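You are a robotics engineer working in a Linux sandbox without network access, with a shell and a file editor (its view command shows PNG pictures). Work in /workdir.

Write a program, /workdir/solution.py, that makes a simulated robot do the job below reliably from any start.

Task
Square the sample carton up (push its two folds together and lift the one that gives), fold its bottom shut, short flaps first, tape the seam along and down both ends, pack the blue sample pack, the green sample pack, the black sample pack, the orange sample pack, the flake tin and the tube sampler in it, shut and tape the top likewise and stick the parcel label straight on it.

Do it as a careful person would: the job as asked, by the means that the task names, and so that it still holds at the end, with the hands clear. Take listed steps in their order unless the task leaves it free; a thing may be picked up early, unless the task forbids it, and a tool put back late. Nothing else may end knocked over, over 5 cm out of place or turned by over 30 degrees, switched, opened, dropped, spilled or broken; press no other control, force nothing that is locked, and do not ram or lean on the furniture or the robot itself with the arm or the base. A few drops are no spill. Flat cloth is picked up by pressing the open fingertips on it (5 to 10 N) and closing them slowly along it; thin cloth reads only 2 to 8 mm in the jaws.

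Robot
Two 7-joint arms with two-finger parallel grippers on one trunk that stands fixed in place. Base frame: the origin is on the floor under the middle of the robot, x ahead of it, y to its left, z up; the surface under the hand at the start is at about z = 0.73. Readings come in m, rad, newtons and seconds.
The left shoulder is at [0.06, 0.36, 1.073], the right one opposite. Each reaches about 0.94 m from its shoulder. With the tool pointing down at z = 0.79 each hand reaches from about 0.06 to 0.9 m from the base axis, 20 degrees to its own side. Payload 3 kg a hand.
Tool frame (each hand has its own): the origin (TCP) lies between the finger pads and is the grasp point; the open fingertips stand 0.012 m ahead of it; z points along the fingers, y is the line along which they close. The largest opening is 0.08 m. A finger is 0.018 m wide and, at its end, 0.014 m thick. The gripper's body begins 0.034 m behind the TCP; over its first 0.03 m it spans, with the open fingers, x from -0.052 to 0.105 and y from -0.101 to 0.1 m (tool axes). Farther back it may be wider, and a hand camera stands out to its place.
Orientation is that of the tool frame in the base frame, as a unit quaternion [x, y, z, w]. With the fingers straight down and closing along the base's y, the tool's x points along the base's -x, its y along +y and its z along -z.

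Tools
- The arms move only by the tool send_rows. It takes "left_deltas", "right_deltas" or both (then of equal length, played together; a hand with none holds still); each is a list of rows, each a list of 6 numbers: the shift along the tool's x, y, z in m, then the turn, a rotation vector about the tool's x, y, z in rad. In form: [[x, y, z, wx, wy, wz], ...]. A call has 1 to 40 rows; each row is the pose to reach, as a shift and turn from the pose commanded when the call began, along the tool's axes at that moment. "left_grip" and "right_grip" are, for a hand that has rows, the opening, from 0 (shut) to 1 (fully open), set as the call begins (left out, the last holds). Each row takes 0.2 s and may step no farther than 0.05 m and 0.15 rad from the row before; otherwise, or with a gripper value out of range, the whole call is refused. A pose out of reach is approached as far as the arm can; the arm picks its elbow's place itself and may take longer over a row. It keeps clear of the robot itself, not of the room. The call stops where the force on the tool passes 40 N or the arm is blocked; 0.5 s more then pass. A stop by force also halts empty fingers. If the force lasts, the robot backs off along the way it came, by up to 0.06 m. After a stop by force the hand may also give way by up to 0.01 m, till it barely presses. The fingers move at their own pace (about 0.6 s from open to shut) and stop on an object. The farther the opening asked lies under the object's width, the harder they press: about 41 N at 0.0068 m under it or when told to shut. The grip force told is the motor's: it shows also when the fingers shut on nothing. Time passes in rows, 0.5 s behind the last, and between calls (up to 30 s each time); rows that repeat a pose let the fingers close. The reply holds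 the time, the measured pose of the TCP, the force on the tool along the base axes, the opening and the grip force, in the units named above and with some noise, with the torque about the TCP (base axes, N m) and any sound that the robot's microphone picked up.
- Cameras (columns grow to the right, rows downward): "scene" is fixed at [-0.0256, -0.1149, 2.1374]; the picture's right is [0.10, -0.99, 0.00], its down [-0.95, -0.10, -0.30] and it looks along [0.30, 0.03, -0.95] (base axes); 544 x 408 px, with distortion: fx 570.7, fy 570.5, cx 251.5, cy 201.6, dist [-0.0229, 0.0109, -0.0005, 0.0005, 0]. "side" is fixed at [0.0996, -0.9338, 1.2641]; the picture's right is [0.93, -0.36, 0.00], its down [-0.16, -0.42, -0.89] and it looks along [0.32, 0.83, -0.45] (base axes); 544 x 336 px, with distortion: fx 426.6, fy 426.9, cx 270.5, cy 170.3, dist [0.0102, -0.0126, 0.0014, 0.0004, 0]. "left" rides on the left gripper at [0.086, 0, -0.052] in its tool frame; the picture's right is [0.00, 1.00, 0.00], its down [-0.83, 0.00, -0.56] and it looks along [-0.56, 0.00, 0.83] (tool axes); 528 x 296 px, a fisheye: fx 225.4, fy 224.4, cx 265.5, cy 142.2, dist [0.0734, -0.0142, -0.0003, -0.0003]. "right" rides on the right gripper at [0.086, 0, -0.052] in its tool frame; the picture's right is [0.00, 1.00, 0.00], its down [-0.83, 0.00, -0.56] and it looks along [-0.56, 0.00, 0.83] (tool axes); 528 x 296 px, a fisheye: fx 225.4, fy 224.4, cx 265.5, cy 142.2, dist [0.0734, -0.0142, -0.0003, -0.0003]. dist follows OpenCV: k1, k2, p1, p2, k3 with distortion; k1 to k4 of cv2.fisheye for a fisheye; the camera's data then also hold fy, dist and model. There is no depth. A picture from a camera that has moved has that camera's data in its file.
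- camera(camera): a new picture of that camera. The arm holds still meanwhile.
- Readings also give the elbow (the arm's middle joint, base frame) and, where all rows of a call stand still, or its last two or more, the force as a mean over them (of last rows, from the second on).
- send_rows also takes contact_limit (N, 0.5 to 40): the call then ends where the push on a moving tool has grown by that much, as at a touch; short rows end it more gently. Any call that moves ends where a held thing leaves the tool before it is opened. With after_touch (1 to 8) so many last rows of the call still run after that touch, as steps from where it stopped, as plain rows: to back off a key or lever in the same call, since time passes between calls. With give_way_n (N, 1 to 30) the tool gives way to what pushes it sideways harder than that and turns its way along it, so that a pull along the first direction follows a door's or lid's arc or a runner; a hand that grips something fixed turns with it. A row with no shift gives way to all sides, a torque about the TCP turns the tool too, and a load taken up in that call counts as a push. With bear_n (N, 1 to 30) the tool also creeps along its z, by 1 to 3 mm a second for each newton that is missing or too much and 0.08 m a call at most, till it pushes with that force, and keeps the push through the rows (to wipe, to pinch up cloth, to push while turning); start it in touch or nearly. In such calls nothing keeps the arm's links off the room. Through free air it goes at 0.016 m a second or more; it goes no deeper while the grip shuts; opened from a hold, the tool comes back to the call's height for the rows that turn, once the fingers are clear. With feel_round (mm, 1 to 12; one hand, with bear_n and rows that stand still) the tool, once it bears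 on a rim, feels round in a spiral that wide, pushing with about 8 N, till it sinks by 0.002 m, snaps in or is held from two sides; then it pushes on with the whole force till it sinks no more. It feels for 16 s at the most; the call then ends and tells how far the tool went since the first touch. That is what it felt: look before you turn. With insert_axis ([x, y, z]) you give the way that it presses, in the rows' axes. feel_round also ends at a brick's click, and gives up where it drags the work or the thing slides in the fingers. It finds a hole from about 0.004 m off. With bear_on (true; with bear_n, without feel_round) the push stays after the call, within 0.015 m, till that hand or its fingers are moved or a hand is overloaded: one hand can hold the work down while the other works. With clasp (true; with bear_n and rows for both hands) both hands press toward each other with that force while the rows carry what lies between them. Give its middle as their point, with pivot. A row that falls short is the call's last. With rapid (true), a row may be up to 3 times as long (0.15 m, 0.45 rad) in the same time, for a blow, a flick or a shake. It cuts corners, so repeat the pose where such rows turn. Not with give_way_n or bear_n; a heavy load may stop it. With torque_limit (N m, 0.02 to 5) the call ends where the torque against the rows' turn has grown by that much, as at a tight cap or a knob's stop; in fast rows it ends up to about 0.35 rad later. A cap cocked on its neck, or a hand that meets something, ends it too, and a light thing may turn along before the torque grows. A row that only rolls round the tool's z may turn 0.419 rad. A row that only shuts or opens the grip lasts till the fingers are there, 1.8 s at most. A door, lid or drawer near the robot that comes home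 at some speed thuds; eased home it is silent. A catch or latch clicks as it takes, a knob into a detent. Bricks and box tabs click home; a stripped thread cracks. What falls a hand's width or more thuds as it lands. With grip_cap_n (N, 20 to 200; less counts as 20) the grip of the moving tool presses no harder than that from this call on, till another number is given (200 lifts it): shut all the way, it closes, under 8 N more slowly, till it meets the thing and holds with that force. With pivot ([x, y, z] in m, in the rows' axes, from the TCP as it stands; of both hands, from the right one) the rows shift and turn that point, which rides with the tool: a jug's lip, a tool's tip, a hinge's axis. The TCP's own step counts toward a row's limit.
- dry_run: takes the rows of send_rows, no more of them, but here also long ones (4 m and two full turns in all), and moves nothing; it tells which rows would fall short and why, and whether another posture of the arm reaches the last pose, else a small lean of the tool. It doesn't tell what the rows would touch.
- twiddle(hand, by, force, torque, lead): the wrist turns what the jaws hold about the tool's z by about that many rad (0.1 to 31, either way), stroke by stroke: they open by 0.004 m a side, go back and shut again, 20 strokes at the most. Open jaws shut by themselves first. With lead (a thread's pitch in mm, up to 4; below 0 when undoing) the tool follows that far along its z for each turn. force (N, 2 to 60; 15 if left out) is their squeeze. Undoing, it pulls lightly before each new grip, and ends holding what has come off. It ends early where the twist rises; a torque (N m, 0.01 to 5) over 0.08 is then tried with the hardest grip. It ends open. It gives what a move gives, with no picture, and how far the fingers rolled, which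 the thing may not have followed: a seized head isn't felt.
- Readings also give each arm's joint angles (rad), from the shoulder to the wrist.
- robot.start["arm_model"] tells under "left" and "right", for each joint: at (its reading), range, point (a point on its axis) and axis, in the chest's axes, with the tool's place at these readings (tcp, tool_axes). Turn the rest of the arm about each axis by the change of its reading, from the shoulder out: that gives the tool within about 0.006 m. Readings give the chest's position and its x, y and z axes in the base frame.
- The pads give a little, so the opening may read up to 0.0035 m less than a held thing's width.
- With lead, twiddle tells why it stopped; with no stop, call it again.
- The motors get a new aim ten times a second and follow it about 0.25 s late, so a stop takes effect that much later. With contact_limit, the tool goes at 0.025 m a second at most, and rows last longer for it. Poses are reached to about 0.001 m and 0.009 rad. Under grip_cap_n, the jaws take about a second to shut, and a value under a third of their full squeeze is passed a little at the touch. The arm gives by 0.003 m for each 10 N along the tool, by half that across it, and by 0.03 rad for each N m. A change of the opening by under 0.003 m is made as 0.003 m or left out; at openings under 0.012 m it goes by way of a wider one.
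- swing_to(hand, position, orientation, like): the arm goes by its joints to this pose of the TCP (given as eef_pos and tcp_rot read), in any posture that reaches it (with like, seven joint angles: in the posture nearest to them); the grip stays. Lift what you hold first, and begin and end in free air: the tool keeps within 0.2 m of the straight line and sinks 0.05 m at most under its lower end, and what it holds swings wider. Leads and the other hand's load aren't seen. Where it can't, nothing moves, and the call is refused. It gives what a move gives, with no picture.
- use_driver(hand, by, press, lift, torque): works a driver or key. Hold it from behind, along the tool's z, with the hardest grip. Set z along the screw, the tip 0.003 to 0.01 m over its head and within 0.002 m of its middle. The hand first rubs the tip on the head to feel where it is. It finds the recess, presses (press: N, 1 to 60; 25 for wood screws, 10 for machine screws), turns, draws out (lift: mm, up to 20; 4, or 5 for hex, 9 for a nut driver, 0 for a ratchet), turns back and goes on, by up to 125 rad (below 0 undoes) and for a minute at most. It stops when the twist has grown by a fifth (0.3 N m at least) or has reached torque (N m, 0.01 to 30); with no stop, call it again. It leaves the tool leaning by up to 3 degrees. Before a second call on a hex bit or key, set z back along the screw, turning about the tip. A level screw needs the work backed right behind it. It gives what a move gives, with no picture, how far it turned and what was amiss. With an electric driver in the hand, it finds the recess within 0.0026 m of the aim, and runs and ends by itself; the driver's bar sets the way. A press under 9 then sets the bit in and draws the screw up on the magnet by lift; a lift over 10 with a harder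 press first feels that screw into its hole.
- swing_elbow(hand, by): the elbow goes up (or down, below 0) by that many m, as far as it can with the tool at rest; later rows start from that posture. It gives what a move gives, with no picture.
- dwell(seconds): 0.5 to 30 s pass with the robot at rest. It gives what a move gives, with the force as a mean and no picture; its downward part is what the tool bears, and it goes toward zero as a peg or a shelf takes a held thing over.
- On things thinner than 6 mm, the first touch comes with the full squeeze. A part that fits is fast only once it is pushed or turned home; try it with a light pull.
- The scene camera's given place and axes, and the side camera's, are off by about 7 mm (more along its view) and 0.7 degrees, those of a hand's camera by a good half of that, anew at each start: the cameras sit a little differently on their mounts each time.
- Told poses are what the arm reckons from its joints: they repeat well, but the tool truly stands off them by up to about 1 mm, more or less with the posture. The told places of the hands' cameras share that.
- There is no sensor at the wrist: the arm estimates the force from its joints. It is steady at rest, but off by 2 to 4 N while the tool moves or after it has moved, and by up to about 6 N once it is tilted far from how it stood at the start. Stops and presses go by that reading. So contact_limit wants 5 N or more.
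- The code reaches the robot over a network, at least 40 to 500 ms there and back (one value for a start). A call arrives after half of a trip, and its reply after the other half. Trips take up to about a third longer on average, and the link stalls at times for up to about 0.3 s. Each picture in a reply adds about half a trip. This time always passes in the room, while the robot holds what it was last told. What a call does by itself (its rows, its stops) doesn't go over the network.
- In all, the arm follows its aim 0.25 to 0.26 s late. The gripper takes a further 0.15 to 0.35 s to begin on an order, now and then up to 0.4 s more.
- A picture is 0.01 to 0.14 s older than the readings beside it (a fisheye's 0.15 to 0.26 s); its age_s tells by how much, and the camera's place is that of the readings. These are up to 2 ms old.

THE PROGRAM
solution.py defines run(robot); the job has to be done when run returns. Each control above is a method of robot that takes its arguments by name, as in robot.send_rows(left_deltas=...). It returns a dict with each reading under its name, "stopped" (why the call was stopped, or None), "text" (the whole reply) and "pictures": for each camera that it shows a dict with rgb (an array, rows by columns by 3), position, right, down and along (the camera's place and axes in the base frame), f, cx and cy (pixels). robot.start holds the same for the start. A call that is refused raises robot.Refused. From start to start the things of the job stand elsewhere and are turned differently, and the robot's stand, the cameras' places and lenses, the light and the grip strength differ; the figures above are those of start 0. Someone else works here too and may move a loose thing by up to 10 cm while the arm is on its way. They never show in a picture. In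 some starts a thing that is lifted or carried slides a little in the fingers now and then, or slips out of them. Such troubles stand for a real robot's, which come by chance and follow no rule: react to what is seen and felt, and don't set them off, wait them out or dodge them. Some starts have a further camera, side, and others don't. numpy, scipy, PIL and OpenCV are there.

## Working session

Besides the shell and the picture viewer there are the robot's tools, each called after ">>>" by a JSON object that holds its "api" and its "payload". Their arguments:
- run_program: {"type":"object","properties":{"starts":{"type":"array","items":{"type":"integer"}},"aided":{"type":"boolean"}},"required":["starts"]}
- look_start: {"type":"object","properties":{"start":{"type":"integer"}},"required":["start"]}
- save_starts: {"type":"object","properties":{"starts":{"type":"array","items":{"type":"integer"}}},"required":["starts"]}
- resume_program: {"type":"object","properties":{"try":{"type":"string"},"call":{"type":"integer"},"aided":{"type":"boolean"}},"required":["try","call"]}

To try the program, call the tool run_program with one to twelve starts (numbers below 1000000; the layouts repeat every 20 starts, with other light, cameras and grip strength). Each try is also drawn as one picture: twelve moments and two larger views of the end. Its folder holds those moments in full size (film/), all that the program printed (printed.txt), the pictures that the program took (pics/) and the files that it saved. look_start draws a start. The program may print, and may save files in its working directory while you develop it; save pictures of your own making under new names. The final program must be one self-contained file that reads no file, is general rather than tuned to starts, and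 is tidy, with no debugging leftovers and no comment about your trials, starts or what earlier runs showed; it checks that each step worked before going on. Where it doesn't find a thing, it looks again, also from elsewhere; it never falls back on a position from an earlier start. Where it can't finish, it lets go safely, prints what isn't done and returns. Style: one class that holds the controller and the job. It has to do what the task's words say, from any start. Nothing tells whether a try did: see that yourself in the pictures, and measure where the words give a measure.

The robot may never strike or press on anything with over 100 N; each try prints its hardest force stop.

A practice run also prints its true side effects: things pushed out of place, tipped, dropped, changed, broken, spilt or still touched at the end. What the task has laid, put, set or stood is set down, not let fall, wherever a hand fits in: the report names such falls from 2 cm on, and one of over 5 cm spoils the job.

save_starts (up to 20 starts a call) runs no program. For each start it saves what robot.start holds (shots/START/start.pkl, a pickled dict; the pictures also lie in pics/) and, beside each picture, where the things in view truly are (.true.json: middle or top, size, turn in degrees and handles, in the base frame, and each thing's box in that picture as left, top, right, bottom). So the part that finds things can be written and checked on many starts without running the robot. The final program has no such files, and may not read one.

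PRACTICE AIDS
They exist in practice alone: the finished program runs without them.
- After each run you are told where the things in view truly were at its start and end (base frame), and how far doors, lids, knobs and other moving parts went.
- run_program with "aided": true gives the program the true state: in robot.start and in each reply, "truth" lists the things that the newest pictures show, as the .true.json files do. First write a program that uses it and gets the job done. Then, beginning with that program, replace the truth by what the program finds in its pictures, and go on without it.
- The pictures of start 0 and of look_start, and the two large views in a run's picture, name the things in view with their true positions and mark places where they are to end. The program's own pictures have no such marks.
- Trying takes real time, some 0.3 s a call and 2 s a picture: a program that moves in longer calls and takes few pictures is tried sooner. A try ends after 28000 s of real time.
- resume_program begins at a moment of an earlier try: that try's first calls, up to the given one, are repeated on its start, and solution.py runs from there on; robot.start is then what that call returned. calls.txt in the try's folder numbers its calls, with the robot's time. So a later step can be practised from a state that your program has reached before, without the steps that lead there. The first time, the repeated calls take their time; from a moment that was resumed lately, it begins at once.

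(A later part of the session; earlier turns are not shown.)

>>> {"api": "run_program", "payload": {"starts": [120,121,123,126,127,130,131,132,133,136,137,139], "aided": true}}

```text
start 120: the program ran to its end; ended at 1205 s after 557 calls; force stops 1, the hardest at 54 N; side effects: none; picture: runs/086_start120/film.png
truly, at the start (base frame, m): sample carton middle [0.381, 0.001, 0.732], turned -91.0 degrees; sample pack middle [0.251, 0.193, 0.752], turned -1.0 degrees; sample carton inside top [0.336, 0.002, 0.813], turned -91.0 degrees; sample pack middle [0.339, 0.192, 0.752], turned -1.0 degrees; sample pack middle [0.427, 0.191, 0.752], turned -1.0 degrees; sample pack middle [0.515, 0.19, 0.752], turned -1.0 degrees; flake tin middle [0.304, 0.314, 0.753], turned -91.0 degrees; tube sampler middle [0.454, 0.313, 0.757], turned -91.0 degrees; parcel label middle [0.423, -0.515, 0.805], turned -90.0 degrees; carton leaflet middle [0.714, -0.033, 0.863], turned -82.0 degrees; sample carton back top flap middle [0.47, -0.16, 0.741], turned to 0.0 degrees (shut 90.0, open 0.0); muslin middle [0.563, 0.49, 0.752], its own corners [[0.57, 0.526, 0.731], [0.663, 0.522, 0.75], [0.499, 0.49, 0.772], [0.429, 0.506, 0.735]], 20% lying open; sample carton front top flap middle [0.472, 0.0, 0.732], turned to 0.0 degrees (shut 90.0, open 0.0); sample carton left top flap middle [0.469, 0.035, 0.738], turned to 0.0 degrees (shut 90.0, open 0.0); sample carton back wall middle [0.378, -0.159, 0.741], turned to 178.0 degrees (shut 90.0, open 0.0); sample carton left wall middle [0.382, 0.036, 0.738], turned to 2.0 degrees (shut 90.0, open 0.0)
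truly, at the end (base frame, m): sample carton middle [0.342, 0.026, 0.782], turned 36.0 degrees; sample pack middle [0.436, -0.01, 0.749], turned -144.0 degrees; sample carton inside top [0.39, -0.04, 0.738], turned 36.0 degrees; sample pack middle [0.363, -0.061, 0.748], turned -144.0 degrees; sample pack middle [0.432, -0.01, 0.772], turned -144.0 degrees; sample pack middle [0.368, -0.056, 0.771], turned -144.0 degrees; flake tin middle [0.429, -0.015, 0.795], turned 37.0 degrees; tube sampler middle [0.373, -0.055, 0.798], turned 36.0 degrees; parcel label middle [0.412, -0.071, 0.835], turned -54.0 degrees; sample carton left top flap middle [0.329, -0.084, 0.829], turned to 89.9 degrees (shut 90.0, open 0.0); sample carton front top flap middle [0.366, -0.007, 0.833], turned to 90.2 degrees (shut 90.0, open 0.0); sample carton back top flap middle [0.415, -0.073, 0.833], turned to 90.2 degrees (shut 90.0, open 0.0); sample carton right top flap middle [0.453, 0.004, 0.829], turned to 89.9 degrees (shut 90.0, open 0.0); sample carton left wall middle [0.296, -0.108, 0.782], turned to 89.4 degrees (shut 90.0, open 0.0); sample carton back wall middle [0.439, -0.106, 0.782], turned to 90.6 degrees (shut 90.0, open 0.0); sample carton right wall middle [0.486, 0.028, 0.782], turned to 89.4 degrees (shut 90.0, open 0.0)
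truly, parts that move: sample carton back top flap turns from 90 (shut) to 0 (open) degrees: 0 at the start, -102.9 to 90.6 on the way, 90.2 at the end; sample carton front top flap turns from 90 (shut) to 0 (open) degrees: 0 at the start, -102.6 to 90.3 on the way, 90.2 at the end; sample carton left top flap turns from 90 (shut) to 0 (open) degrees: 0 at the start, -100 to 94.3 on the way, 89.9 at the end; sample carton back wall turns from 90 (shut) to 0 (open) degrees: 178 at the start, 45 to 178 on the way, 90.6 at the end; sample carton left wall turns from 90 (shut) to 0 (open) degrees: 2 at the start, 2 to 135 on the way, 89.4 at the end; sample carton left bottom flap turns from 90 (shut) to 0 (open) degrees: 0 at the start, 0 to 134.1 on the way, 89.7 at the end; sample carton front bottom flap turns from 90 (shut) to 0 (open) degrees: 0 at the start, -104.1 to 90.3 on the way, 90 at the end; sample carton right bottom flap turns from 90 (shut) to 0 (open) degrees: -0 at the start, -0 to 133.4 on the way, 89.7 at the end
Trouble in taping the bottom: a pose was out of reach
Trouble in taping the bottom: a pose was out of reach
Trouble in taping the top: stopped in row 23 (right hand): the force on the tool passed its limit at 54 N (the readings are from after the stop); the commanded pose is now the measured one
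Trouble in taping the top: a pose was out of reach
Trouble in taping the top: a pose was out of reach
done: call 557 t=1205

start 121: the program ran to its end; ended at 1071 s after 510 calls; force stops 0; side effects: none; picture: runs/086_start121/film.png
truly, at the start (base frame, m): sample carton middle [0.449, 0.003, 0.732], turned -93.0 degrees; sample pack middle [0.306, 0.204, 0.752], turned 0.0 degrees; sample carton inside top [0.405, 0.005, 0.813], turned -93.0 degrees; sample pack middle [0.394, 0.203, 0.752], turned 0.0 degrees; sample pack middle [0.482, 0.203, 0.752], turned 0.0 degrees; sample pack middle [0.57, 0.203, 0.752], turned 0.0 degrees; flake tin middle [0.358, 0.326, 0.753], turned -90.0 degrees; tube sampler middle [0.508, 0.325, 0.757], turned -90.0 degrees; parcel label middle [0.391, -0.509, 0.805], turned -98.0 degrees; sample board middle [0.438, 0.255, 0.735], turned -90.0 degrees; sample carton back top flap middle [0.533, -0.161, 0.741], turned to 0.0 degrees (shut 90.0, open 0.0); carton leaflet middle [0.722, 0.063, 0.863], turned -91.0 degrees; sample carton front top flap middle [0.54, -0.002, 0.732], turned to 0.0 degrees (shut 90.0, open 0.0); sample carton back wall middle [0.441, -0.157, 0.741], turned to 178.0 degrees (shut 90.0, open 0.0); sample carton left top flap middle [0.538, 0.033, 0.738], turned to 0.0 degrees (shut 90.0, open 0.0); sample carton right wall middle [0.44, -0.192, 0.735], turned to 2.0 degrees (shut 90.0, open 0.0)
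truly, at the end (base frame, m): sample carton middle [0.446, 0.093, 0.782], turned -9.0 degrees; sample pack middle [0.481, 0.006, 0.749], turned -10.0 degrees; sample carton inside top [0.432, 0.012, 0.738], turned -9.0 degrees; sample pack middle [0.401, 0.02, 0.748], turned -9.0 degrees; sample pack middle [0.486, 0.007, 0.772], turned -9.0 degrees; sample pack middle [0.402, 0.02, 0.771], turned -9.0 degrees; flake tin middle [0.478, 0.005, 0.795], turned 170.0 degrees; tube sampler middle [0.41, 0.017, 0.798], turned 172.0 degrees; parcel label middle [0.427, -0.019, 0.835], turned 80.0 degrees; sample carton back top flap middle [0.426, -0.029, 0.833], turned to 90.1 degrees (shut 90.0, open 0.0); sample carton front top flap middle [0.439, 0.052, 0.833], turned to 90.2 degrees (shut 90.0, open 0.0); sample carton left top flap middle [0.358, 0.024, 0.829], turned to 89.9 degrees (shut 90.0, open 0.0); sample carton back wall middle [0.42, -0.069, 0.782], turned to 90.3 degrees (shut 90.0, open 0.0); sample carton right top flap middle [0.508, -0.001, 0.829], turned to 89.9 degrees (shut 90.0, open 0.0); sample carton left wall middle [0.317, 0.031, 0.782], turned to 89.7 degrees (shut 90.0, open 0.0); sample carton back bottom flap middle [0.426, -0.029, 0.732], turned to 90.0 degrees (shut 90.0, open 0.0)
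truly, parts that move: sample carton back top flap turns from 90 (shut) to 0 (open) degrees: 0 at the start, -104.4 to 90.8 on the way, 90.1 at the end; sample carton front top flap turns from 90 (shut) to 0 (open) degrees: 0 at the start, -100.5 to 90.3 on the way, 90.2 at the end; sample carton back wall turns from 90 (shut) to 0 (open) degrees: 178 at the start, 45 to 178 on the way, 90.3 at the end; sample carton left top flap turns from 90 (shut) to 0 (open) degrees: 0 at the start, -99.7 to 97.7 on the way, 89.9 at the end; sample carton right wall turns from 90 (shut) to 0 (open) degrees: 2 at the start, 2 to 135 on the way, 89.7 at the end; sample carton left wall turns from 90 (shut) to 0 (open) degrees: 2 at the start, 2 to 135 on the way, 89.7 at the end; sample carton left bottom flap turns from 90 (shut) to 0 (open) degrees: 0 at the start, 0 to 132.9 on the way, 89.7 at the end; sample carton right bottom flap turns from 90 (shut) to 0 (open) degrees: -0 at the start, -0 to 133.4 on the way, 89.7 at the end
done: call 510 t=1071

start 123: the program ran to its end; ended at 1318 s after 546 calls; force stops 0; side effects: none; picture: runs/086_start123/film.png
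truly, at the start (base frame, m): sample carton middle [0.492, 0.034, 0.732], turned -91.0 degrees; sample pack middle [0.345, 0.264, 0.752], turned -3.0 degrees; sample carton inside top [0.447, 0.034, 0.813], turned -91.0 degrees; sample pack middle [0.433, 0.26, 0.752], turned -3.0 degrees; sample pack middle [0.521, 0.256, 0.752], turned -3.0 degrees; sample pack middle [0.609, 0.251, 0.752], turned -3.0 degrees; flake tin middle [0.403, 0.383, 0.753], turned -93.0 degrees; tube sampler middle [0.552, 0.376, 0.757], turned -93.0 degrees; parcel label middle [0.504, -0.466, 0.805], turned -87.0 degrees; sample carton back wall middle [0.491, -0.126, 0.741], turned to 178.0 degrees (shut 90.0, open 0.0); sample carton back bottom flap middle [0.399, -0.126, 0.741], turned to 0.0 degrees (shut 90.0, open 0.0); sample carton left wall middle [0.492, 0.069, 0.738], turned to 2.0 degrees (shut 90.0, open 0.0); sample carton back top flap middle [0.582, -0.127, 0.741], turned to 0.0 degrees (shut 90.0, open 0.0); sample carton front bottom flap middle [0.401, 0.034, 0.732], turned to 0.0 degrees (shut 90.0, open 0.0); sample carton left bottom flap middle [0.405, 0.069, 0.738], turned to 0.0 degrees (shut 90.0, open 0.0); sample carton front top flap middle [0.583, 0.033, 0.732], turned to 0.0 degrees (shut 90.0, open 0.0)
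truly, at the end (base frame, m): sample carton middle [0.444, 0.041, 0.782], turned 35.0 degrees; sample pack middle [0.536, 0.007, 0.749], turned 35.0 degrees; sample carton inside top [0.492, -0.026, 0.738], turned 35.0 degrees; sample pack middle [0.457, -0.045, 0.748], turned 36.0 degrees; sample pack middle [0.535, 0.006, 0.772], turned 34.0 degrees; sample pack middle [0.457, -0.045, 0.771], turned 35.0 degrees; flake tin middle [0.527, 0.005, 0.795], turned -145.0 degrees; tube sampler middle [0.455, -0.048, 0.8], turned -145.0 degrees; parcel label middle [0.513, -0.048, 0.835], turned 125.0 degrees; sample carton left top flap middle [0.429, -0.07, 0.829], turned to 89.9 degrees (shut 90.0, open 0.0); sample carton front top flap middle [0.468, 0.008, 0.833], turned to 90.2 degrees (shut 90.0, open 0.0); sample carton back top flap middle [0.515, -0.059, 0.833], turned to 90.1 degrees (shut 90.0, open 0.0); sample carton right top flap middle [0.554, 0.018, 0.829], turned to 89.9 degrees (shut 90.0, open 0.0); sample carton left wall middle [0.396, -0.093, 0.782], turned to 89.9 degrees (shut 90.0, open 0.0); sample carton back wall middle [0.539, -0.092, 0.782], turned to 90.1 degrees (shut 90.0, open 0.0); sample carton right wall middle [0.587, 0.042, 0.782], turned to 89.9 degrees (shut 90.0, open 0.0)
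truly, parts that move: sample carton back wall turns from 90 (shut) to 0 (open) degrees: 178 at the start, 45.7 to 178 on the way, 90.1 at the end; sample carton back bottom flap turns from 90 (shut) to 0 (open) degrees: 0 at the start, -104.4 to 90.3 on the way, 90 at the end; sample carton left wall turns from 90 (shut) to 0 (open) degrees: 2 at the start, 2 to 134.3 on the way, 89.9 at the end; sample carton back top flap turns from 90 (shut) to 0 (open) degrees: 0 at the start, -102.1 to 90.3 on the way, 90.1 at the end; sample carton front bottom flap turns from 90 (shut) to 0 (open) degrees: 0 at the start, -103.3 to 90.3 on the way, 90 at the end; sample carton left bottom flap turns from 90 (shut) to 0 (open) degrees: 0 at the start, 0 to 133.8 on the way, 89.7 at the end; sample carton front top flap turns from 90 (shut) to 0 (open) degrees: 0 at the start, -102.1 to 90.8 on the way, 90.2 at the end; sample carton right bottom flap turns from 90 (shut) to 0 (open) degrees: -0 at the start, -0 to 133.3 on the way, 89.7 at the end
Trouble in taping the top: the carton has been moved
done: call 546 t=1316

start 126: the program ran to its end; ended at 1052 s after 456 calls; force stops 0; side effects: none; picture: runs/086_start126/film.png
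truly, at the start (base frame, m): sample carton middle [0.462, -0.043, 0.732], turned -86.0 degrees; sample pack middle [0.351, 0.16, 0.752], turned 0.0 degrees; sample carton inside top [0.417, -0.046, 0.813], turned -86.0 degrees; sample pack middle [0.439, 0.16, 0.752], turned 0.0 degrees; sample pack middle [0.527, 0.16, 0.752], turned 0.0 degrees; sample pack middle [0.615, 0.16, 0.752], turned 0.0 degrees; flake tin middle [0.402, 0.282, 0.753], turned -90.0 degrees; tube sampler middle [0.552, 0.282, 0.757], turned -90.0 degrees; parcel label middle [0.527, -0.57, 0.805], turned -89.0 degrees; muslin middle [0.663, 0.44, 0.752], its own corners [[0.67, 0.476, 0.731], [0.763, 0.472, 0.75], [0.599, 0.44, 0.772], [0.529, 0.456, 0.735]], 20% lying open; sample board middle [0.482, 0.212, 0.735], turned -90.0 degrees; sample carton back top flap middle [0.564, -0.196, 0.741], turned to 0.1 degrees (shut 90.0, open 0.0); sample carton back wall middle [0.473, -0.202, 0.741], turned to 178.0 degrees (shut 90.0, open 0.0); sample carton right wall middle [0.476, -0.237, 0.735], turned to 2.0 degrees (shut 90.0, open 0.0); sample carton back bottom flap middle [0.382, -0.208, 0.741], turned to 0.1 degrees (shut 90.0, open 0.0); sample carton right bottom flap middle [0.388, -0.243, 0.734], turned to -0.1 degrees (shut 90.0, open 0.0)
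truly, at the end (base frame, m): sample carton middle [0.482, -0.021, 0.782], turned 20.0 degrees; sample pack middle [0.56, -0.074, 0.749], turned 22.0 degrees; sample carton inside top [0.51, -0.098, 0.738], turned 20.0 degrees; sample pack middle [0.472, -0.11, 0.748], turned 21.0 degrees; sample pack middle [0.557, -0.078, 0.772], turned 21.0 degrees; sample pack middle [0.469, -0.11, 0.772], turned 20.0 degrees; flake tin middle [0.547, -0.08, 0.795], turned -160.0 degrees; tube sampler middle [0.47, -0.108, 0.799], turned -160.0 degrees; parcel label middle [0.521, -0.132, 0.835], turned 110.0 degrees; sample carton left top flap middle [0.439, -0.124, 0.829], turned to 89.9 degrees (shut 90.0, open 0.0); sample carton front top flap middle [0.496, -0.059, 0.833], turned to 90.2 degrees (shut 90.0, open 0.0); sample carton back top flap middle [0.524, -0.137, 0.833], turned to 90.1 degrees (shut 90.0, open 0.0); sample carton right top flap middle [0.582, -0.072, 0.829], turned to 89.9 degrees (shut 90.0, open 0.0); sample carton left wall middle [0.4, -0.138, 0.782], turned to 89.8 degrees (shut 90.0, open 0.0); sample carton back wall middle [0.538, -0.175, 0.782], turned to 90.2 degrees (shut 90.0, open 0.0); sample carton left bottom flap middle [0.439, -0.124, 0.735], turned to 89.7 degrees (shut 90.0, open 0.0)
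truly, parts that move: sample carton back top flap turns from 90 (shut) to 0 (open) degrees: 0.1 at the start, -103.1 to 90.8 on the way, 90.1 at the end; sample carton back wall turns from 90 (shut) to 0 (open) degrees: 178 at the start, 45 to 178 on the way, 90.2 at the end; sample carton right wall turns from 90 (shut) to 0 (open) degrees: 2 at the start, 2 to 135 on the way, 89.8 at the end; sample carton back bottom flap turns from 90 (shut) to 0 (open) degrees: 0.1 at the start, -104.8 to 90.3 on the way, 90 at the end; sample carton right bottom flap turns from 90 (shut) to 0 (open) degrees: -0.1 at the start, -0.1 to 133 on the way, 89.7 at the end; sample carton left wall turns from 90 (shut) to 0 (open) degrees: 2 at the start, 2 to 135 on the way, 89.8 at the end; sample carton left bottom flap turns from 90 (shut) to 0 (open) degrees: 0.1 at the start, 0.1 to 133.8 on the way, 89.7 at the end; sample carton left top flap turns from 90 (shut) to 0 (open) degrees: 0.1 at the start, -99.6 to 98.2 on the way, 89.9 at the end
done: call 456 t=1051

start 127: the program ran to its end; ended at 279 s after 136 calls; force stops 0; side effects: none; picture: runs/086_start127/film.png
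truly, at the start (base frame, m): sample carton middle [0.489, 0.108, 0.732], turned -92.0 degrees; sample pack middle [0.313, 0.303, 0.752], turned 0.0 degrees; sample carton inside top [0.445, 0.109, 0.813], turned -92.0 degrees; sample pack middle [0.401, 0.303, 0.752], turned 0.0 degrees; sample pack middle [0.489, 0.303, 0.752], turned 0.0 degrees; sample pack middle [0.577, 0.303, 0.752], turned 0.0 degrees; flake tin middle [0.365, 0.425, 0.753], turned -90.0 degrees; tube sampler middle [0.515, 0.425, 0.757], turned -90.0 degrees; parcel label middle [0.508, -0.407, 0.805], turned -93.0 degrees; carton leaflet middle [0.751, -0.001, 0.863], turned -92.0 degrees; sample board middle [0.445, 0.355, 0.735], turned -90.0 degrees; sample carton back top flap middle [0.575, -0.055, 0.741], turned to 0.0 degrees (shut 90.0, open 0.0); sample carton front top flap middle [0.581, 0.104, 0.732], turned to 0.0 degrees (shut 90.0, open 0.0); sample carton left top flap middle [0.578, 0.14, 0.738], turned to 0.0 degrees (shut 90.0, open 0.0); sample carton back wall middle [0.484, -0.052, 0.741], turned to 178.0 degrees (shut 90.0, open 0.0); sample carton left wall middle [0.491, 0.143, 0.738], turned to 2.0 degrees (shut 90.0, open 0.0)
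truly, at the end (base frame, m): sample carton middle [0.453, 0.016, 0.732], turned -121.0 degrees; sample pack middle [0.313, 0.303, 0.752], turned 0.0 degrees; sample carton inside top [0.415, 0.039, 0.813], turned -121.0 degrees; sample pack middle [0.401, 0.303, 0.752], turned 0.0 degrees; sample pack middle [0.489, 0.303, 0.752], turned 0.0 degrees; sample pack middle [0.577, 0.303, 0.752], turned 0.0 degrees; flake tin middle [0.365, 0.425, 0.753], turned -90.0 degrees; tube sampler middle [0.515, 0.425, 0.757], turned -90.0 degrees; parcel label middle [0.508, -0.407, 0.805], turned -93.0 degrees; sample carton back bottom flap middle [0.379, 0.07, 0.895], turned to 0.1 degrees (shut 90.0, open 0.0); sample carton back wall middle [0.457, 0.023, 0.895], turned to 87.1 degrees (shut 90.0, open 0.0); sample carton back top flap middle [0.535, -0.024, 0.895], turned to 0.0 degrees (shut 90.0, open 0.0); sample carton right wall middle [0.394, -0.08, 0.814], turned to 92.9 degrees (shut 90.0, open 0.0); sample carton left bottom flap middle [0.441, 0.165, 0.813], turned to 0.0 degrees (shut 90.0, open 0.0); sample carton right top flap middle [0.469, -0.126, 0.813], turned to 0.0 degrees (shut 90.0, open 0.0); sample carton right bottom flap middle [0.32, -0.035, 0.813], turned to 0.0 degrees (shut 90.0, open 0.0)
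truly, parts that move: sample carton back top flap turns from 90 (shut) to 0 (open) degrees: 0 at the start, 0 to 0 on the way, 0 at the end; sample carton front top flap turns from 90 (shut) to 0 (open) degrees: 0 at the start, 0 to 0 on the way, 0 at the end; sample carton left top flap turns from 90 (shut) to 0 (open) degrees: 0 at the start, 0 to 0 on the way, 0 at the end; sample carton back wall turns from 90 (shut) to 0 (open) degrees: 178 at the start, 45 to 178 on the way, 87.1 at the end; sample carton left wall turns from 90 (shut) to 0 (open) degrees: 2 at the start, 2 to 135 on the way, 92.9 at the end; sample carton left bottom flap turns from 90 (shut) to 0 (open) degrees: 0 at the start, 0 to 0 on the way, 0 at the end; sample carton right bottom flap turns from 90 (shut) to 0 (open) degrees: -0 at the start, -0 to -0 on the way, 0 at the end; sample carton back bottom flap turns from 90 (shut) to 0 (open) degrees: 0 at the start, 0 to 0.1 on the way, 0.1 at the end
Trouble in standing it up: a pose was out of reach
Trouble in standing it up: a pose was out of reach
Trouble in standing it up: a pose was out of reach
Trouble in standing it up: a pose was out of reach
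Trouble in standing it up: a pose was out of reach
Trouble in standing it up: a pose was out of reach
FAILED 2 standing it up call 136

start 130: the program ran to its end; ended at 1254 s after 501 calls; force stops 0; side effects: none; picture: runs/086_start130/film.png
truly, at the start (base frame, m): sample carton middle [0.502, 0.091, 0.732], turned -89.0 degrees; sample pack middle [0.361, 0.289, 0.752], turned 3.0 degrees; sample carton inside top [0.457, 0.091, 0.813], turned -89.0 degrees; sample pack middle [0.449, 0.294, 0.752], turned 3.0 degrees; sample pack middle [0.537, 0.299, 0.752], turned 3.0 degrees; sample pack middle [0.625, 0.303, 0.752], turned 3.0 degrees; flake tin middle [0.407, 0.413, 0.753], turned -87.0 degrees; tube sampler middle [0.556, 0.422, 0.757], turned -87.0 degrees; parcel label middle [0.545, -0.42, 0.805], turned -91.0 degrees; sample carton back wall middle [0.503, -0.068, 0.741], turned to 178.0 degrees (shut 90.0, open 0.0); sample carton back top flap middle [0.595, -0.068, 0.741], turned to 0.0 degrees (shut 90.0, open 0.0); sample carton front top flap middle [0.593, 0.092, 0.732], turned to 0.0 degrees (shut 90.0, open 0.0); sample carton left wall middle [0.502, 0.127, 0.738], turned to 2.0 degrees (shut 90.0, open 0.0); sample carton left top flap middle [0.589, 0.127, 0.738], turned to 0.0 degrees (shut 90.0, open 0.0); sample carton back bottom flap middle [0.412, -0.069, 0.741], turned to 0.0 degrees (shut 90.0, open 0.0); sample carton right bottom flap middle [0.416, -0.104, 0.735], turned to -0.0 degrees (shut 90.0, open 0.0)
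truly, at the end (base frame, m): sample carton middle [0.47, 0.078, 0.782], turned 28.0 degrees; sample pack middle [0.557, 0.036, 0.749], turned 32.0 degrees; sample carton inside top [0.509, 0.006, 0.738], turned 28.0 degrees; sample pack middle [0.474, -0.01, 0.748], turned 29.0 degrees; sample pack middle [0.555, 0.033, 0.772], turned 28.0 degrees; sample pack middle [0.473, -0.012, 0.771], turned 28.0 degrees; flake tin middle [0.546, 0.029, 0.795], turned -151.0 degrees; tube sampler middle [0.472, -0.011, 0.799], turned -152.0 degrees; parcel label middle [0.527, -0.03, 0.836], turned -61.0 degrees; sample carton left top flap middle [0.442, -0.03, 0.829], turned to 89.9 degrees (shut 90.0, open 0.0); sample carton front top flap middle [0.49, 0.042, 0.833], turned to 90.2 degrees (shut 90.0, open 0.0); sample carton back top flap middle [0.529, -0.031, 0.833], turned to 90.0 degrees (shut 90.0, open 0.0); sample carton right top flap middle [0.576, 0.042, 0.829], turned to 89.9 degrees (shut 90.0, open 0.0); sample carton left wall middle [0.406, -0.05, 0.782], turned to 89.8 degrees (shut 90.0, open 0.0); sample carton back wall middle [0.548, -0.066, 0.782], turned to 90.2 degrees (shut 90.0, open 0.0); sample carton left bottom flap middle [0.442, -0.03, 0.735], turned to 89.7 degrees (shut 90.0, open 0.0)
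truly, parts that move: sample carton back wall turns from 90 (shut) to 0 (open) degrees: 178 at the start, 45 to 178 on the way, 90.2 at the end; sample carton back top flap turns from 90 (shut) to 0 (open) degrees: 0 at the start, -101.9 to 90.3 on the way, 90 at the end; sample carton front top flap turns from 90 (shut) to 0 (open) degrees: 0 at the start, -102 to 90.9 on the way, 90.2 at the end; sample carton left wall turns from 90 (shut) to 0 (open) degrees: 2 at the start, 2 to 135.1 on the way, 89.8 at the end; sample carton left top flap turns from 90 (shut) to 0 (open) degrees: 0 at the start, -99.7 to 99.4 on the way, 89.9 at the end; sample carton back bottom flap turns from 90 (shut) to 0 (open) degrees: 0 at the start, -103.5 to 90.3 on the way, 90 at the end; sample carton right bottom flap turns from 90 (shut) to 0 (open) degrees: -0 at the start, -0 to 133.3 on the way, 89.7 at the end; sample carton left bottom flap turns from 90 (shut) to 0 (open) degrees: 0 at the start, 0 to 134.6 on the way, 89.7 at the end
Trouble in packing the blue sample pack: stopped in row 5 (left hand): the held thing left the tool; the commanded pose is now the measured one
done: call 501 t=1252

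start 131: the program ran to its end; ended at 1068 s after 482 calls; force stops 0; side effects: none; picture: runs/086_start131/film.png
truly, at the start (base frame, m): sample carton middle [0.441, 0.098, 0.732], turned -83.0 degrees; sample pack middle [0.302, 0.298, 0.752], turned 4.0 degrees; sample carton inside top [0.397, 0.092, 0.813], turned -83.0 degrees; sample pack middle [0.39, 0.305, 0.752], turned 4.0 degrees; sample pack middle [0.478, 0.311, 0.752], turned 4.0 degrees; sample pack middle [0.566, 0.317, 0.752], turned 4.0 degrees; flake tin middle [0.346, 0.424, 0.753], turned -86.0 degrees; tube sampler middle [0.495, 0.434, 0.757], turned -86.0 degrees; parcel label middle [0.446, -0.411, 0.805], turned -96.0 degrees; sample carton back top flap middle [0.552, -0.049, 0.741], turned to 0.0 degrees (shut 90.0, open 0.0); sample board middle [0.43, 0.36, 0.735], turned -86.0 degrees; sample carton back wall middle [0.461, -0.061, 0.741], turned to 178.0 degrees (shut 90.0, open 0.0); sample carton front top flap middle [0.532, 0.109, 0.732], turned to 0.0 degrees (shut 90.0, open 0.0); sample carton left top flap middle [0.524, 0.144, 0.738], turned to 0.0 degrees (shut 90.0, open 0.0); carton leaflet middle [0.765, 0.165, 0.863], turned -89.0 degrees; muslin middle [0.613, 0.59, 0.752], its own corners [[0.62, 0.626, 0.731], [0.713, 0.622, 0.75], [0.549, 0.59, 0.772], [0.479, 0.606, 0.735]], 20% lying open
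truly, at the end (base frame, m): sample carton middle [0.436, 0.126, 0.782], turned 2.0 degrees; sample pack middle [0.491, 0.047, 0.749], turned 4.0 degrees; sample carton inside top [0.438, 0.044, 0.738], turned 2.0 degrees; sample pack middle [0.399, 0.045, 0.748], turned 2.0 degrees; sample pack middle [0.491, 0.046, 0.772], turned 2.0 degrees; sample pack middle [0.399, 0.044, 0.771], turned 2.0 degrees; flake tin middle [0.481, 0.045, 0.795], turned -178.0 degrees; tube sampler middle [0.399, 0.041, 0.799], turned -178.0 degrees; parcel label middle [0.436, 0.003, 0.835], turned -89.0 degrees; sample carton back top flap middle [0.44, 0.003, 0.833], turned to 90.1 degrees (shut 90.0, open 0.0); sample carton front top flap middle [0.437, 0.085, 0.833], turned to 90.2 degrees (shut 90.0, open 0.0); sample carton left top flap middle [0.362, 0.042, 0.829], turned to 89.9 degrees (shut 90.0, open 0.0); sample carton back wall middle [0.441, -0.038, 0.782], turned to 90.1 degrees (shut 90.0, open 0.0); sample carton right top flap middle [0.514, 0.046, 0.829], turned to 89.9 degrees (shut 90.0, open 0.0); sample carton left wall middle [0.321, 0.04, 0.782], turned to 89.9 degrees (shut 90.0, open 0.0); sample carton back bottom flap middle [0.44, 0.003, 0.732], turned to 90.0 degrees (shut 90.0, open 0.0)
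truly, parts that move: sample carton back top flap turns from 90 (shut) to 0 (open) degrees: 0 at the start, -103.2 to 90.8 on the way, 90.1 at the end; sample carton back wall turns from 90 (shut) to 0 (open) degrees: 178 at the start, 45 to 178 on the way, 90.1 at the end; sample carton front top flap turns from 90 (shut) to 0 (open) degrees: 0 at the start, -102.1 to 90.3 on the way, 90.2 at the end; sample carton left top flap turns from 90 (shut) to 0 (open) degrees: 0 at the start, -99.2 to 98 on the way, 89.9 at the end; sample carton left wall turns from 90 (shut) to 0 (open) degrees: 2 at the start, 2 to 135 on the way, 89.9 at the end; sample carton left bottom flap turns from 90 (shut) to 0 (open) degrees: 0 at the start, 0 to 134.1 on the way, 89.7 at the end; sample carton right bottom flap turns from 90 (shut) to 0 (open) degrees: -0 at the start, -0 to 133.8 on the way, 89.7 at the end; sample carton right wall turns from 90 (shut) to 0 (open) degrees: 2 at the start, 2 to 135 on the way, 89.9 at the end
done: call 482 t=1067

start 132: the program ran to its end; ended at 1323 s after 569 calls; force stops 0; side effects: none; picture: runs/086_start132/film.png
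truly, at the start (base frame, m): sample carton middle [0.507, 0.053, 0.732], turned -103.0 degrees; sample pack middle [0.343, 0.264, 0.752], turned -1.0 degrees; sample carton inside top [0.464, 0.063, 0.813], turned -103.0 degrees; sample pack middle [0.431, 0.262, 0.752], turned -1.0 degrees; sample pack middle [0.519, 0.26, 0.752], turned -1.0 degrees; sample pack middle [0.607, 0.258, 0.752], turned -1.0 degrees; flake tin middle [0.398, 0.384, 0.753], turned -91.0 degrees; tube sampler middle [0.548, 0.381, 0.757], turned -91.0 degrees; parcel label middle [0.509, -0.457, 0.805], turned -94.0 degrees; sample carton back wall middle [0.472, -0.103, 0.741], turned to 178.0 degrees (shut 90.0, open 0.0); sample carton back top flap middle [0.561, -0.123, 0.741], turned to 0.0 degrees (shut 90.0, open 0.0); sample carton back bottom flap middle [0.383, -0.083, 0.741], turned to 0.0 degrees (shut 90.0, open 0.0); sample board middle [0.476, 0.313, 0.735], turned -91.0 degrees; sample carton front top flap middle [0.596, 0.032, 0.732], turned to 0.0 degrees (shut 90.0, open 0.0); sample carton left wall middle [0.515, 0.087, 0.738], turned to 2.0 degrees (shut 90.0, open 0.0); sample carton left top flap middle [0.6, 0.068, 0.738], turned to 0.0 degrees (shut 90.0, open 0.0)
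truly, at the end (base frame, m): sample carton middle [0.437, 0.019, 0.782], turned 30.0 degrees; sample pack middle [0.523, -0.023, 0.749], turned 32.0 degrees; sample carton inside top [0.478, -0.051, 0.738], turned 30.0 degrees; sample pack middle [0.442, -0.068, 0.749], turned 30.0 degrees; sample pack middle [0.524, -0.024, 0.772], turned 31.0 degrees; sample pack middle [0.443, -0.07, 0.772], turned 30.0 degrees; flake tin middle [0.514, -0.027, 0.795], turned -149.0 degrees; tube sampler middle [0.442, -0.07, 0.8], turned -150.0 degrees; parcel label middle [0.531, -0.074, 0.835], turned 32.0 degrees; sample carton left top flap middle [0.413, -0.089, 0.829], turned to 89.9 degrees (shut 90.0, open 0.0); sample carton front top flap middle [0.457, -0.016, 0.833], turned to 90.1 degrees (shut 90.0, open 0.0); sample carton back top flap middle [0.5, -0.086, 0.833], turned to 90.0 degrees (shut 90.0, open 0.0); sample carton right top flap middle [0.545, -0.013, 0.829], turned to 89.9 degrees (shut 90.0, open 0.0); sample carton left wall middle [0.378, -0.11, 0.782], turned to 89.3 degrees (shut 90.0, open 0.0); sample carton back wall middle [0.52, -0.122, 0.782], turned to 90.7 degrees (shut 90.0, open 0.0); sample carton right wall middle [0.58, 0.007, 0.782], turned to 89.3 degrees (shut 90.0, open 0.0)
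truly, parts that move: sample carton back wall turns from 90 (shut) to 0 (open) degrees: 178 at the start, 45 to 178 on the way, 90.7 at the end; sample carton back top flap turns from 90 (shut) to 0 (open) degrees: 0 at the start, -101.8 to 90.9 on the way, 90 at the end; sample carton back bottom flap turns from 90 (shut) to 0 (open) degrees: 0 at the start, -103.8 to 90.3 on the way, 90 at the end; sample carton front top flap turns from 90 (shut) to 0 (open) degrees: 0 at the start, -102.5 to 90.3 on the way, 90.1 at the end; sample carton left wall turns from 90 (shut) to 0 (open) degrees: 2 at the start, 2 to 135 on the way, 89.3 at the end; sample carton left top flap turns from 90 (shut) to 0 (open) degrees: 0 at the start, -100.1 to 98 on the way, 89.9 at the end; sample carton left bottom flap turns from 90 (shut) to 0 (open) degrees: 0 at the start, 0 to 134.2 on the way, 89.7 at the end; sample carton front bottom flap turns from 90 (shut) to 0 (open) degrees: 0 at the start, -104.5 to 90.3 on the way, 90 at the end
Trouble in laying the label on: the label was not found
Trouble in laying the label on: the label was not found
Trouble in laying the label on: the label was not found
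Trouble in laying the label on: the label was not found
FAILED 18 laying the label on call 569

start 133: the program ran to its end; ended at 1311 s after 561 calls; force stops 0; side effects: none; picture: runs/086_start133/film.png
truly, at the start (base frame, m): sample carton middle [0.479, 0.118, 0.732], turned -85.0 degrees; sample pack middle [0.366, 0.325, 0.752], turned -2.0 degrees; sample carton inside top [0.435, 0.114, 0.813], turned -85.0 degrees; sample pack middle [0.454, 0.322, 0.752], turned -2.0 degrees; sample pack middle [0.542, 0.318, 0.752], turned -2.0 degrees; sample pack middle [0.63, 0.315, 0.752], turned -2.0 degrees; flake tin middle [0.423, 0.445, 0.753], turned -92.0 degrees; tube sampler middle [0.573, 0.439, 0.757], turned -92.0 degrees; parcel label middle [0.5, -0.42, 0.805], turned -90.0 degrees; carton leaflet middle [0.803, 0.048, 0.863], turned -92.0 degrees; sample carton back top flap middle [0.585, -0.033, 0.741], turned to 0.0 degrees (shut 90.0, open 0.0); sample carton front top flap middle [0.57, 0.126, 0.732], turned to 0.0 degrees (shut 90.0, open 0.0); sample carton back wall middle [0.494, -0.041, 0.741], turned to 178.0 degrees (shut 90.0, open 0.0); sample carton left top flap middle [0.563, 0.161, 0.738], turned to 0.0 degrees (shut 90.0, open 0.0); sample carton left wall middle [0.476, 0.153, 0.738], turned to 2.0 degrees (shut 90.0, open 0.0); sample board middle [0.5, 0.372, 0.735], turned -92.0 degrees
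truly, at the end (base frame, m): sample carton middle [0.491, 0.143, 0.782], turned 11.0 degrees; sample pack middle [0.556, 0.076, 0.749], turned 11.0 degrees; sample carton inside top [0.506, 0.062, 0.738], turned 11.0 degrees; sample pack middle [0.465, 0.059, 0.748], turned 10.0 degrees; sample pack middle [0.558, 0.073, 0.772], turned 10.0 degrees; sample pack middle [0.464, 0.059, 0.771], turned 10.0 degrees; flake tin middle [0.547, 0.072, 0.795], turned -170.0 degrees; tube sampler middle [0.467, 0.058, 0.799], turned -170.0 degrees; parcel label middle [0.51, 0.028, 0.835], turned 100.0 degrees; sample carton front top flap middle [0.498, 0.103, 0.833], turned to 90.2 degrees (shut 90.0, open 0.0); sample carton back top flap middle [0.513, 0.022, 0.833], turned to 90.1 degrees (shut 90.0, open 0.0); sample carton left top flap middle [0.431, 0.048, 0.829], turned to 89.9 degrees (shut 90.0, open 0.0); sample carton right top flap middle [0.581, 0.076, 0.829], turned to 89.9 degrees (shut 90.0, open 0.0); sample carton back wall middle [0.521, -0.018, 0.782], turned to 90.2 degrees (shut 90.0, open 0.0); sample carton left wall middle [0.391, 0.041, 0.782], turned to 89.8 degrees (shut 90.0, open 0.0); sample carton left bottom flap middle [0.431, 0.048, 0.735], turned to 89.7 degrees (shut 90.0, open 0.0)
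truly, parts that move: sample carton back top flap turns from 90 (shut) to 0 (open) degrees: 0 at the start, -101.4 to 90.3 on the way, 90.1 at the end; sample carton front top flap turns from 90 (shut) to 0 (open) degrees: 0 at the start, -103.7 to 90.8 on the way, 90.2 at the end; sample carton back wall turns from 90 (shut) to 0 (open) degrees: 178 at the start, 45 to 178 on the way, 90.2 at the end; sample carton left top flap turns from 90 (shut) to 0 (open) degrees: 0 at the start, -99.3 to 98 on the way, 89.9 at the end; sample carton left wall turns from 90 (shut) to 0 (open) degrees: 2 at the start, 2 to 135 on the way, 89.8 at the end; sample carton left bottom flap turns from 90 (shut) to 0 (open) degrees: 0 at the start, 0 to 133.4 on the way, 89.7 at the end; sample carton back bottom flap turns from 90 (shut) to 0 (open) degrees: 0 at the start, -104.1 to 90.3 on the way, 90 at the end; sample carton right bottom flap turns from 90 (shut) to 0 (open) degrees: -0 at the start, -0 to 132.6 on the way, 89.7 at the end
Trouble in taping the top: stopped in row 8 (right hand): the held thing left the tool; the commanded pose is now the measured one
Trouble in taping the top: stopped in row 9 (right hand): the held thing left the tool; the commanded pose is now the measured one
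done: call 561 t=1310

start 136: the program ran to its end; ended at 209 s after 163 calls; force stops 0; side effects: none; picture: runs/086_start136/film.png
truly, at the start (base frame, m): sample carton middle [0.538, 0.045, 0.732], turned -84.0 degrees; sample pack middle [0.401, 0.263, 0.752], turned -3.0 degrees; sample carton inside top [0.493, 0.04, 0.813], turned -84.0 degrees; sample pack middle [0.489, 0.258, 0.752], turned -3.0 degrees; sample pack middle [0.576, 0.253, 0.752], turned -3.0 degrees; sample pack middle [0.664, 0.248, 0.752], turned -3.0 degrees; flake tin middle [0.459, 0.382, 0.753], turned -93.0 degrees; tube sampler middle [0.609, 0.374, 0.757], turned -93.0 degrees; parcel label middle [0.544, -0.461, 0.805], turned -95.0 degrees; sample board middle [0.535, 0.308, 0.735], turned -93.0 degrees; sample carton back wall middle [0.556, -0.114, 0.741], turned to 178.0 degrees (shut 90.0, open 0.0); sample carton right wall middle [0.56, -0.149, 0.735], turned to 2.0 degrees (shut 90.0, open 0.0); sample carton back top flap middle [0.647, -0.104, 0.741], turned to 0.0 degrees (shut 90.0, open 0.0); sample carton back bottom flap middle [0.465, -0.125, 0.741], turned to 0.0 degrees (shut 90.0, open 0.0); sample carton left bottom flap middle [0.447, 0.07, 0.738], turned to 0.0 degrees (shut 90.0, open 0.0); sample carton left wall middle [0.534, 0.079, 0.738], turned to 2.0 degrees (shut 90.0, open 0.0)
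truly, at the end (base frame, m): sample carton middle [0.538, 0.045, 0.732], turned -84.0 degrees; sample pack middle [0.401, 0.263, 0.752], turned -3.0 degrees; sample carton inside top [0.493, 0.04, 0.813], turned -84.0 degrees; sample pack middle [0.489, 0.258, 0.752], turned -3.0 degrees; sample pack middle [0.576, 0.253, 0.752], turned -3.0 degrees; sample pack middle [0.664, 0.248, 0.752], turned -3.0 degrees; flake tin middle [0.459, 0.382, 0.753], turned -93.0 degrees; tube sampler middle [0.609, 0.374, 0.757], turned -93.0 degrees; parcel label middle [0.544, -0.461, 0.805], turned -95.0 degrees; sample carton left wall middle [0.534, 0.079, 0.738], turned to 2.0 degrees (shut 90.0, open 0.0); sample carton back wall middle [0.556, -0.114, 0.741], turned to 178.0 degrees (shut 90.0, open 0.0); sample carton right wall middle [0.56, -0.149, 0.735], turned to 2.0 degrees (shut 90.0, open 0.0); sample carton back bottom flap middle [0.465, -0.125, 0.741], turned to 0.0 degrees (shut 90.0, open 0.0); sample carton right bottom flap middle [0.473, -0.159, 0.735], turned to -0.0 degrees (shut 90.0, open 0.0); sample carton left bottom flap middle [0.447, 0.07, 0.738], turned to 0.0 degrees (shut 90.0, open 0.0); red tape gun middle [0.59, -0.293, 0.759], turned 5.0 degrees
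truly, parts that move: sample carton back wall turns from 90 (shut) to 0 (open) degrees: 178 at the start, 178 to 178 on the way, 178 at the end; sample carton right wall turns from 90 (shut) to 0 (open) degrees: 2 at the start, 2 to 2 on the way, 2 at the end; sample carton back top flap turns from 90 (shut) to 0 (open) degrees: 0 at the start, 0 to 0 on the way, 0 at the end; sample carton back bottom flap turns from 90 (shut) to 0 (open) degrees: 0 at the start, 0 to 0 on the way, 0 at the end; sample carton left bottom flap turns from 90 (shut) to 0 (open) degrees: 0 at the start, 0 to 0 on the way, 0 at the end; sample carton left wall turns from 90 (shut) to 0 (open) degrees: 2 at the start, 2 to 2 on the way, 2 at the end; sample carton right bottom flap turns from 90 (shut) to 0 (open) degrees: -0 at the start, -0 to -0 on the way, -0 at the end; sample carton left top flap turns from 90 (shut) to 0 (open) degrees: 0 at the start, 0 to 0 on the way, 0 at the end
FAILED 0 finding the things call 163

start 137: the program ran to its end; ended at 1319 s after 567 calls; force stops 0; side effects: none; picture: runs/086_start137/film.png
truly, at the start (base frame, m): sample carton middle [0.611, 0.047, 0.732], turned -71.0 degrees; sample pack middle [0.509, 0.255, 0.752], turned 2.0 degrees; sample carton inside top [0.569, 0.032, 0.813], turned -71.0 degrees; sample pack middle [0.597, 0.258, 0.752], turned 2.0 degrees; sample pack middle [0.685, 0.262, 0.752], turned 2.0 degrees; sample pack middle [0.772, 0.265, 0.752], turned 2.0 degrees; flake tin middle [0.556, 0.379, 0.753], turned -88.0 degrees; tube sampler middle [0.705, 0.385, 0.757], turned -88.0 degrees; parcel label middle [0.68, -0.464, 0.805], turned -91.0 degrees; sample carton back bottom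 flap middle [0.577, -0.134, 0.741], turned to 0.0 degrees (shut 90.0, open 0.0); sample carton right bottom flap middle [0.592, -0.166, 0.735], turned to -0.0 degrees (shut 90.0, open 0.0); sample carton back wall middle [0.663, -0.105, 0.741], turned to 178.0 degrees (shut 90.0, open 0.0); sample carton right wall middle [0.674, -0.138, 0.735], turned to 2.0 degrees (shut 90.0, open 0.0); sample carton front bottom flap middle [0.525, 0.017, 0.732], turned to 0.0 degrees (shut 90.0, open 0.0); sample carton left bottom flap middle [0.517, 0.051, 0.738], turned to 0.0 degrees (shut 90.0, open 0.0); sample board middle [0.638, 0.312, 0.735], turned -88.0 degrees
truly, at the end (base frame, m): sample carton middle [0.525, -0.135, 0.782], turned 171.0 degrees; sample pack middle [0.592, -0.06, 0.749], turned -6.0 degrees; sample carton inside top [0.537, -0.054, 0.738], turned 171.0 degrees; sample pack middle [0.503, -0.046, 0.748], turned -7.0 degrees; sample pack middle [0.588, -0.06, 0.772], turned -7.0 degrees; sample pack middle [0.505, -0.044, 0.771], turned -7.0 degrees; flake tin middle [0.579, -0.058, 0.795], turned 173.0 degrees; tube sampler middle [0.512, -0.046, 0.798], turned 171.0 degrees; parcel label middle [0.544, -0.016, 0.835], turned -100.0 degrees; sample carton front top flap middle [0.531, -0.094, 0.833], turned to 90.2 degrees (shut 90.0, open 0.0); sample carton back top flap middle [0.537, -0.012, 0.833], turned to 90.1 degrees (shut 90.0, open 0.0); sample carton right top flap middle [0.459, -0.04, 0.829], turned to 89.9 degrees (shut 90.0, open 0.0); sample carton left top flap middle [0.609, -0.067, 0.829], turned to 89.9 degrees (shut 90.0, open 0.0); sample carton back wall middle [0.543, 0.028, 0.782], turned to 92.4 degrees (shut 90.0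, open 0.0); sample carton right wall middle [0.418, -0.035, 0.782], turned to 87.6 degrees (shut 90.0, open 0.0); sample carton front bottom flap middle [0.531, -0.095, 0.732], turned to 90.0 degrees (shut 90.0, open 0.0)
truly, parts that move: sample carton back bottom flap turns from 90 (shut) to 0 (open) degrees: 0 at the start, -103.7 to 90.3 on the way, 90 at the end; sample carton right bottom flap turns from 90 (shut) to 0 (open) degrees: -0 at the start, -0 to 133.2 on the way, 89.7 at the end; sample carton back wall turns from 90 (shut) to 0 (open) degrees: 178 at the start, 47.6 to 178 on the way, 92.4 at the end; sample carton right wall turns from 90 (shut) to 0 (open) degrees: 2 at the start, 2 to 132.4 on the way, 87.6 at the end; sample carton front bottom flap turns from 90 (shut) to 0 (open) degrees: 0 at the start, -103.2 to 90.3 on the way, 90 at the end; sample carton left bottom flap turns from 90 (shut) to 0 (open) degrees: 0 at the start, 0 to 133.3 on the way, 89.7 at the end; sample carton left wall turns from 90 (shut) to 0 (open) degrees: 2 at the start, 2 to 132.4 on the way, 87.6 at the end; sample carton left top flap turns from 90 (shut) to 0 (open) degrees: 0 at the start, -99 to 105.9 on the way, 89.9 at the end
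Trouble in standing it up: the carton has been moved
Trouble in packing the tube sampler: stopped in row 8 (left hand): the held thing left the tool; the commanded pose is now the measured one
Trouble in packing the tube sampler: the carton has been moved
done: call 567 t=1317

start 139: the program ran to its end; ended at 1272 s after 523 calls; force stops 0; side effects: none; picture: runs/086_start139/film.png
truly, at the start (base frame, m): sample carton middle [0.524, 0.113, 0.732], turned -86.0 degrees; sample pack middle [0.368, 0.318, 0.752], turned 1.0 degrees; sample carton inside top [0.479, 0.11, 0.813], turned -86.0 degrees; sample pack middle [0.456, 0.32, 0.752], turned 1.0 degrees; sample pack middle [0.544, 0.322, 0.752], turned 1.0 degrees; sample pack middle [0.632, 0.324, 0.752], turned 1.0 degrees; flake tin middle [0.417, 0.441, 0.753], turned -89.0 degrees; tube sampler middle [0.567, 0.445, 0.757], turned -89.0 degrees; parcel label middle [0.518, -0.408, 0.805], turned -89.0 degrees; sample carton back bottom flap middle [0.443, -0.052, 0.741], turned to 0.0 degrees (shut 90.0, open 0.0); sample carton back wall middle [0.534, -0.047, 0.741], turned to 178.0 degrees (shut 90.0, open 0.0); sample carton right bottom flap middle [0.449, -0.087, 0.735], turned to -0.0 degrees (shut 90.0, open 0.0); sample carton back top flap middle [0.625, -0.041, 0.741], turned to 0.0 degrees (shut 90.0, open 0.0); red tape gun middle [0.464, -0.256, 0.759], turned 0.0 degrees; sample carton front bottom flap middle [0.432, 0.107, 0.732], turned to 0.0 degrees (shut 90.0, open 0.0); sample board middle [0.499, 0.373, 0.735], turned -89.0 degrees
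truly, at the end (base frame, m): sample carton middle [0.481, 0.141, 0.782], turned 10.0 degrees; sample pack middle [0.559, 0.076, 0.749], turned 12.0 degrees; sample carton inside top [0.496, 0.061, 0.738], turned 10.0 degrees; sample pack middle [0.462, 0.058, 0.748], turned 10.0 degrees; sample pack middle [0.548, 0.074, 0.772], turned 10.0 degrees; sample pack middle [0.468, 0.058, 0.771], turned 10.0 degrees; flake tin middle [0.54, 0.075, 0.795], turned -170.0 degrees; tube sampler middle [0.474, 0.059, 0.798], turned -170.0 degrees; parcel label middle [0.503, 0.026, 0.835], turned 101.0 degrees; sample carton front top flap middle [0.488, 0.101, 0.833], turned to 90.2 degrees (shut 90.0, open 0.0); sample carton back top flap middle [0.503, 0.02, 0.833], turned to 90.1 degrees (shut 90.0, open 0.0); sample carton left top flap middle [0.421, 0.047, 0.829], turned to 89.9 degrees (shut 90.0, open 0.0); sample carton back wall middle [0.511, -0.02, 0.782], turned to 90.2 degrees (shut 90.0, open 0.0); sample carton right top flap middle [0.571, 0.074, 0.829], turned to 89.9 degrees (shut 90.0, open 0.0); sample carton left wall middle [0.381, 0.04, 0.782], turned to 89.8 degrees (shut 90.0, open 0.0); sample carton left bottom flap middle [0.421, 0.047, 0.735], turned to 89.7 degrees (shut 90.0, open 0.0)
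truly, parts that move: sample carton back bottom flap turns from 90 (shut) to 0 (open) degrees: 0 at the start, -103.2 to 90.3 on the way, 90 at the end; sample carton back wall turns from 90 (shut) to 0 (open) degrees: 178 at the start, 45 to 178 on the way, 90.2 at the end; sample carton right bottom flap turns from 90 (shut) to 0 (open) degrees: -0 at the start, -0 to 133.9 on the way, 89.7 at the end; sample carton back top flap turns from 90 (shut) to 0 (open) degrees: 0 at the start, -101.9 to 90.3 on the way, 90.1 at the end; sample carton front bottom flap turns from 90 (shut) to 0 (open) degrees: 0 at the start, -103.9 to 90.3 on the way, 90 at the end; sample carton left bottom flap turns from 90 (shut) to 0 (open) degrees: 0 at the start, 0 to 134.6 on the way, 89.7 at the end; sample carton left wall turns from 90 (shut) to 0 (open) degrees: 2 at the start, 2 to 135 on the way, 89.8 at the end; sample carton left top flap turns from 90 (shut) to 0 (open) degrees: 0 at the start, -100.7 to 97.9 on the way, 89.9 at the end
Trouble in taping the bottom: stopped in row 6 (right hand): the held thing left the tool; the commanded pose is now the measured one
Trouble in taping the top: stopped in row 14 (right hand): the held thing left the tool; the commanded pose is now the measured one
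done: call 523 t=1270
```

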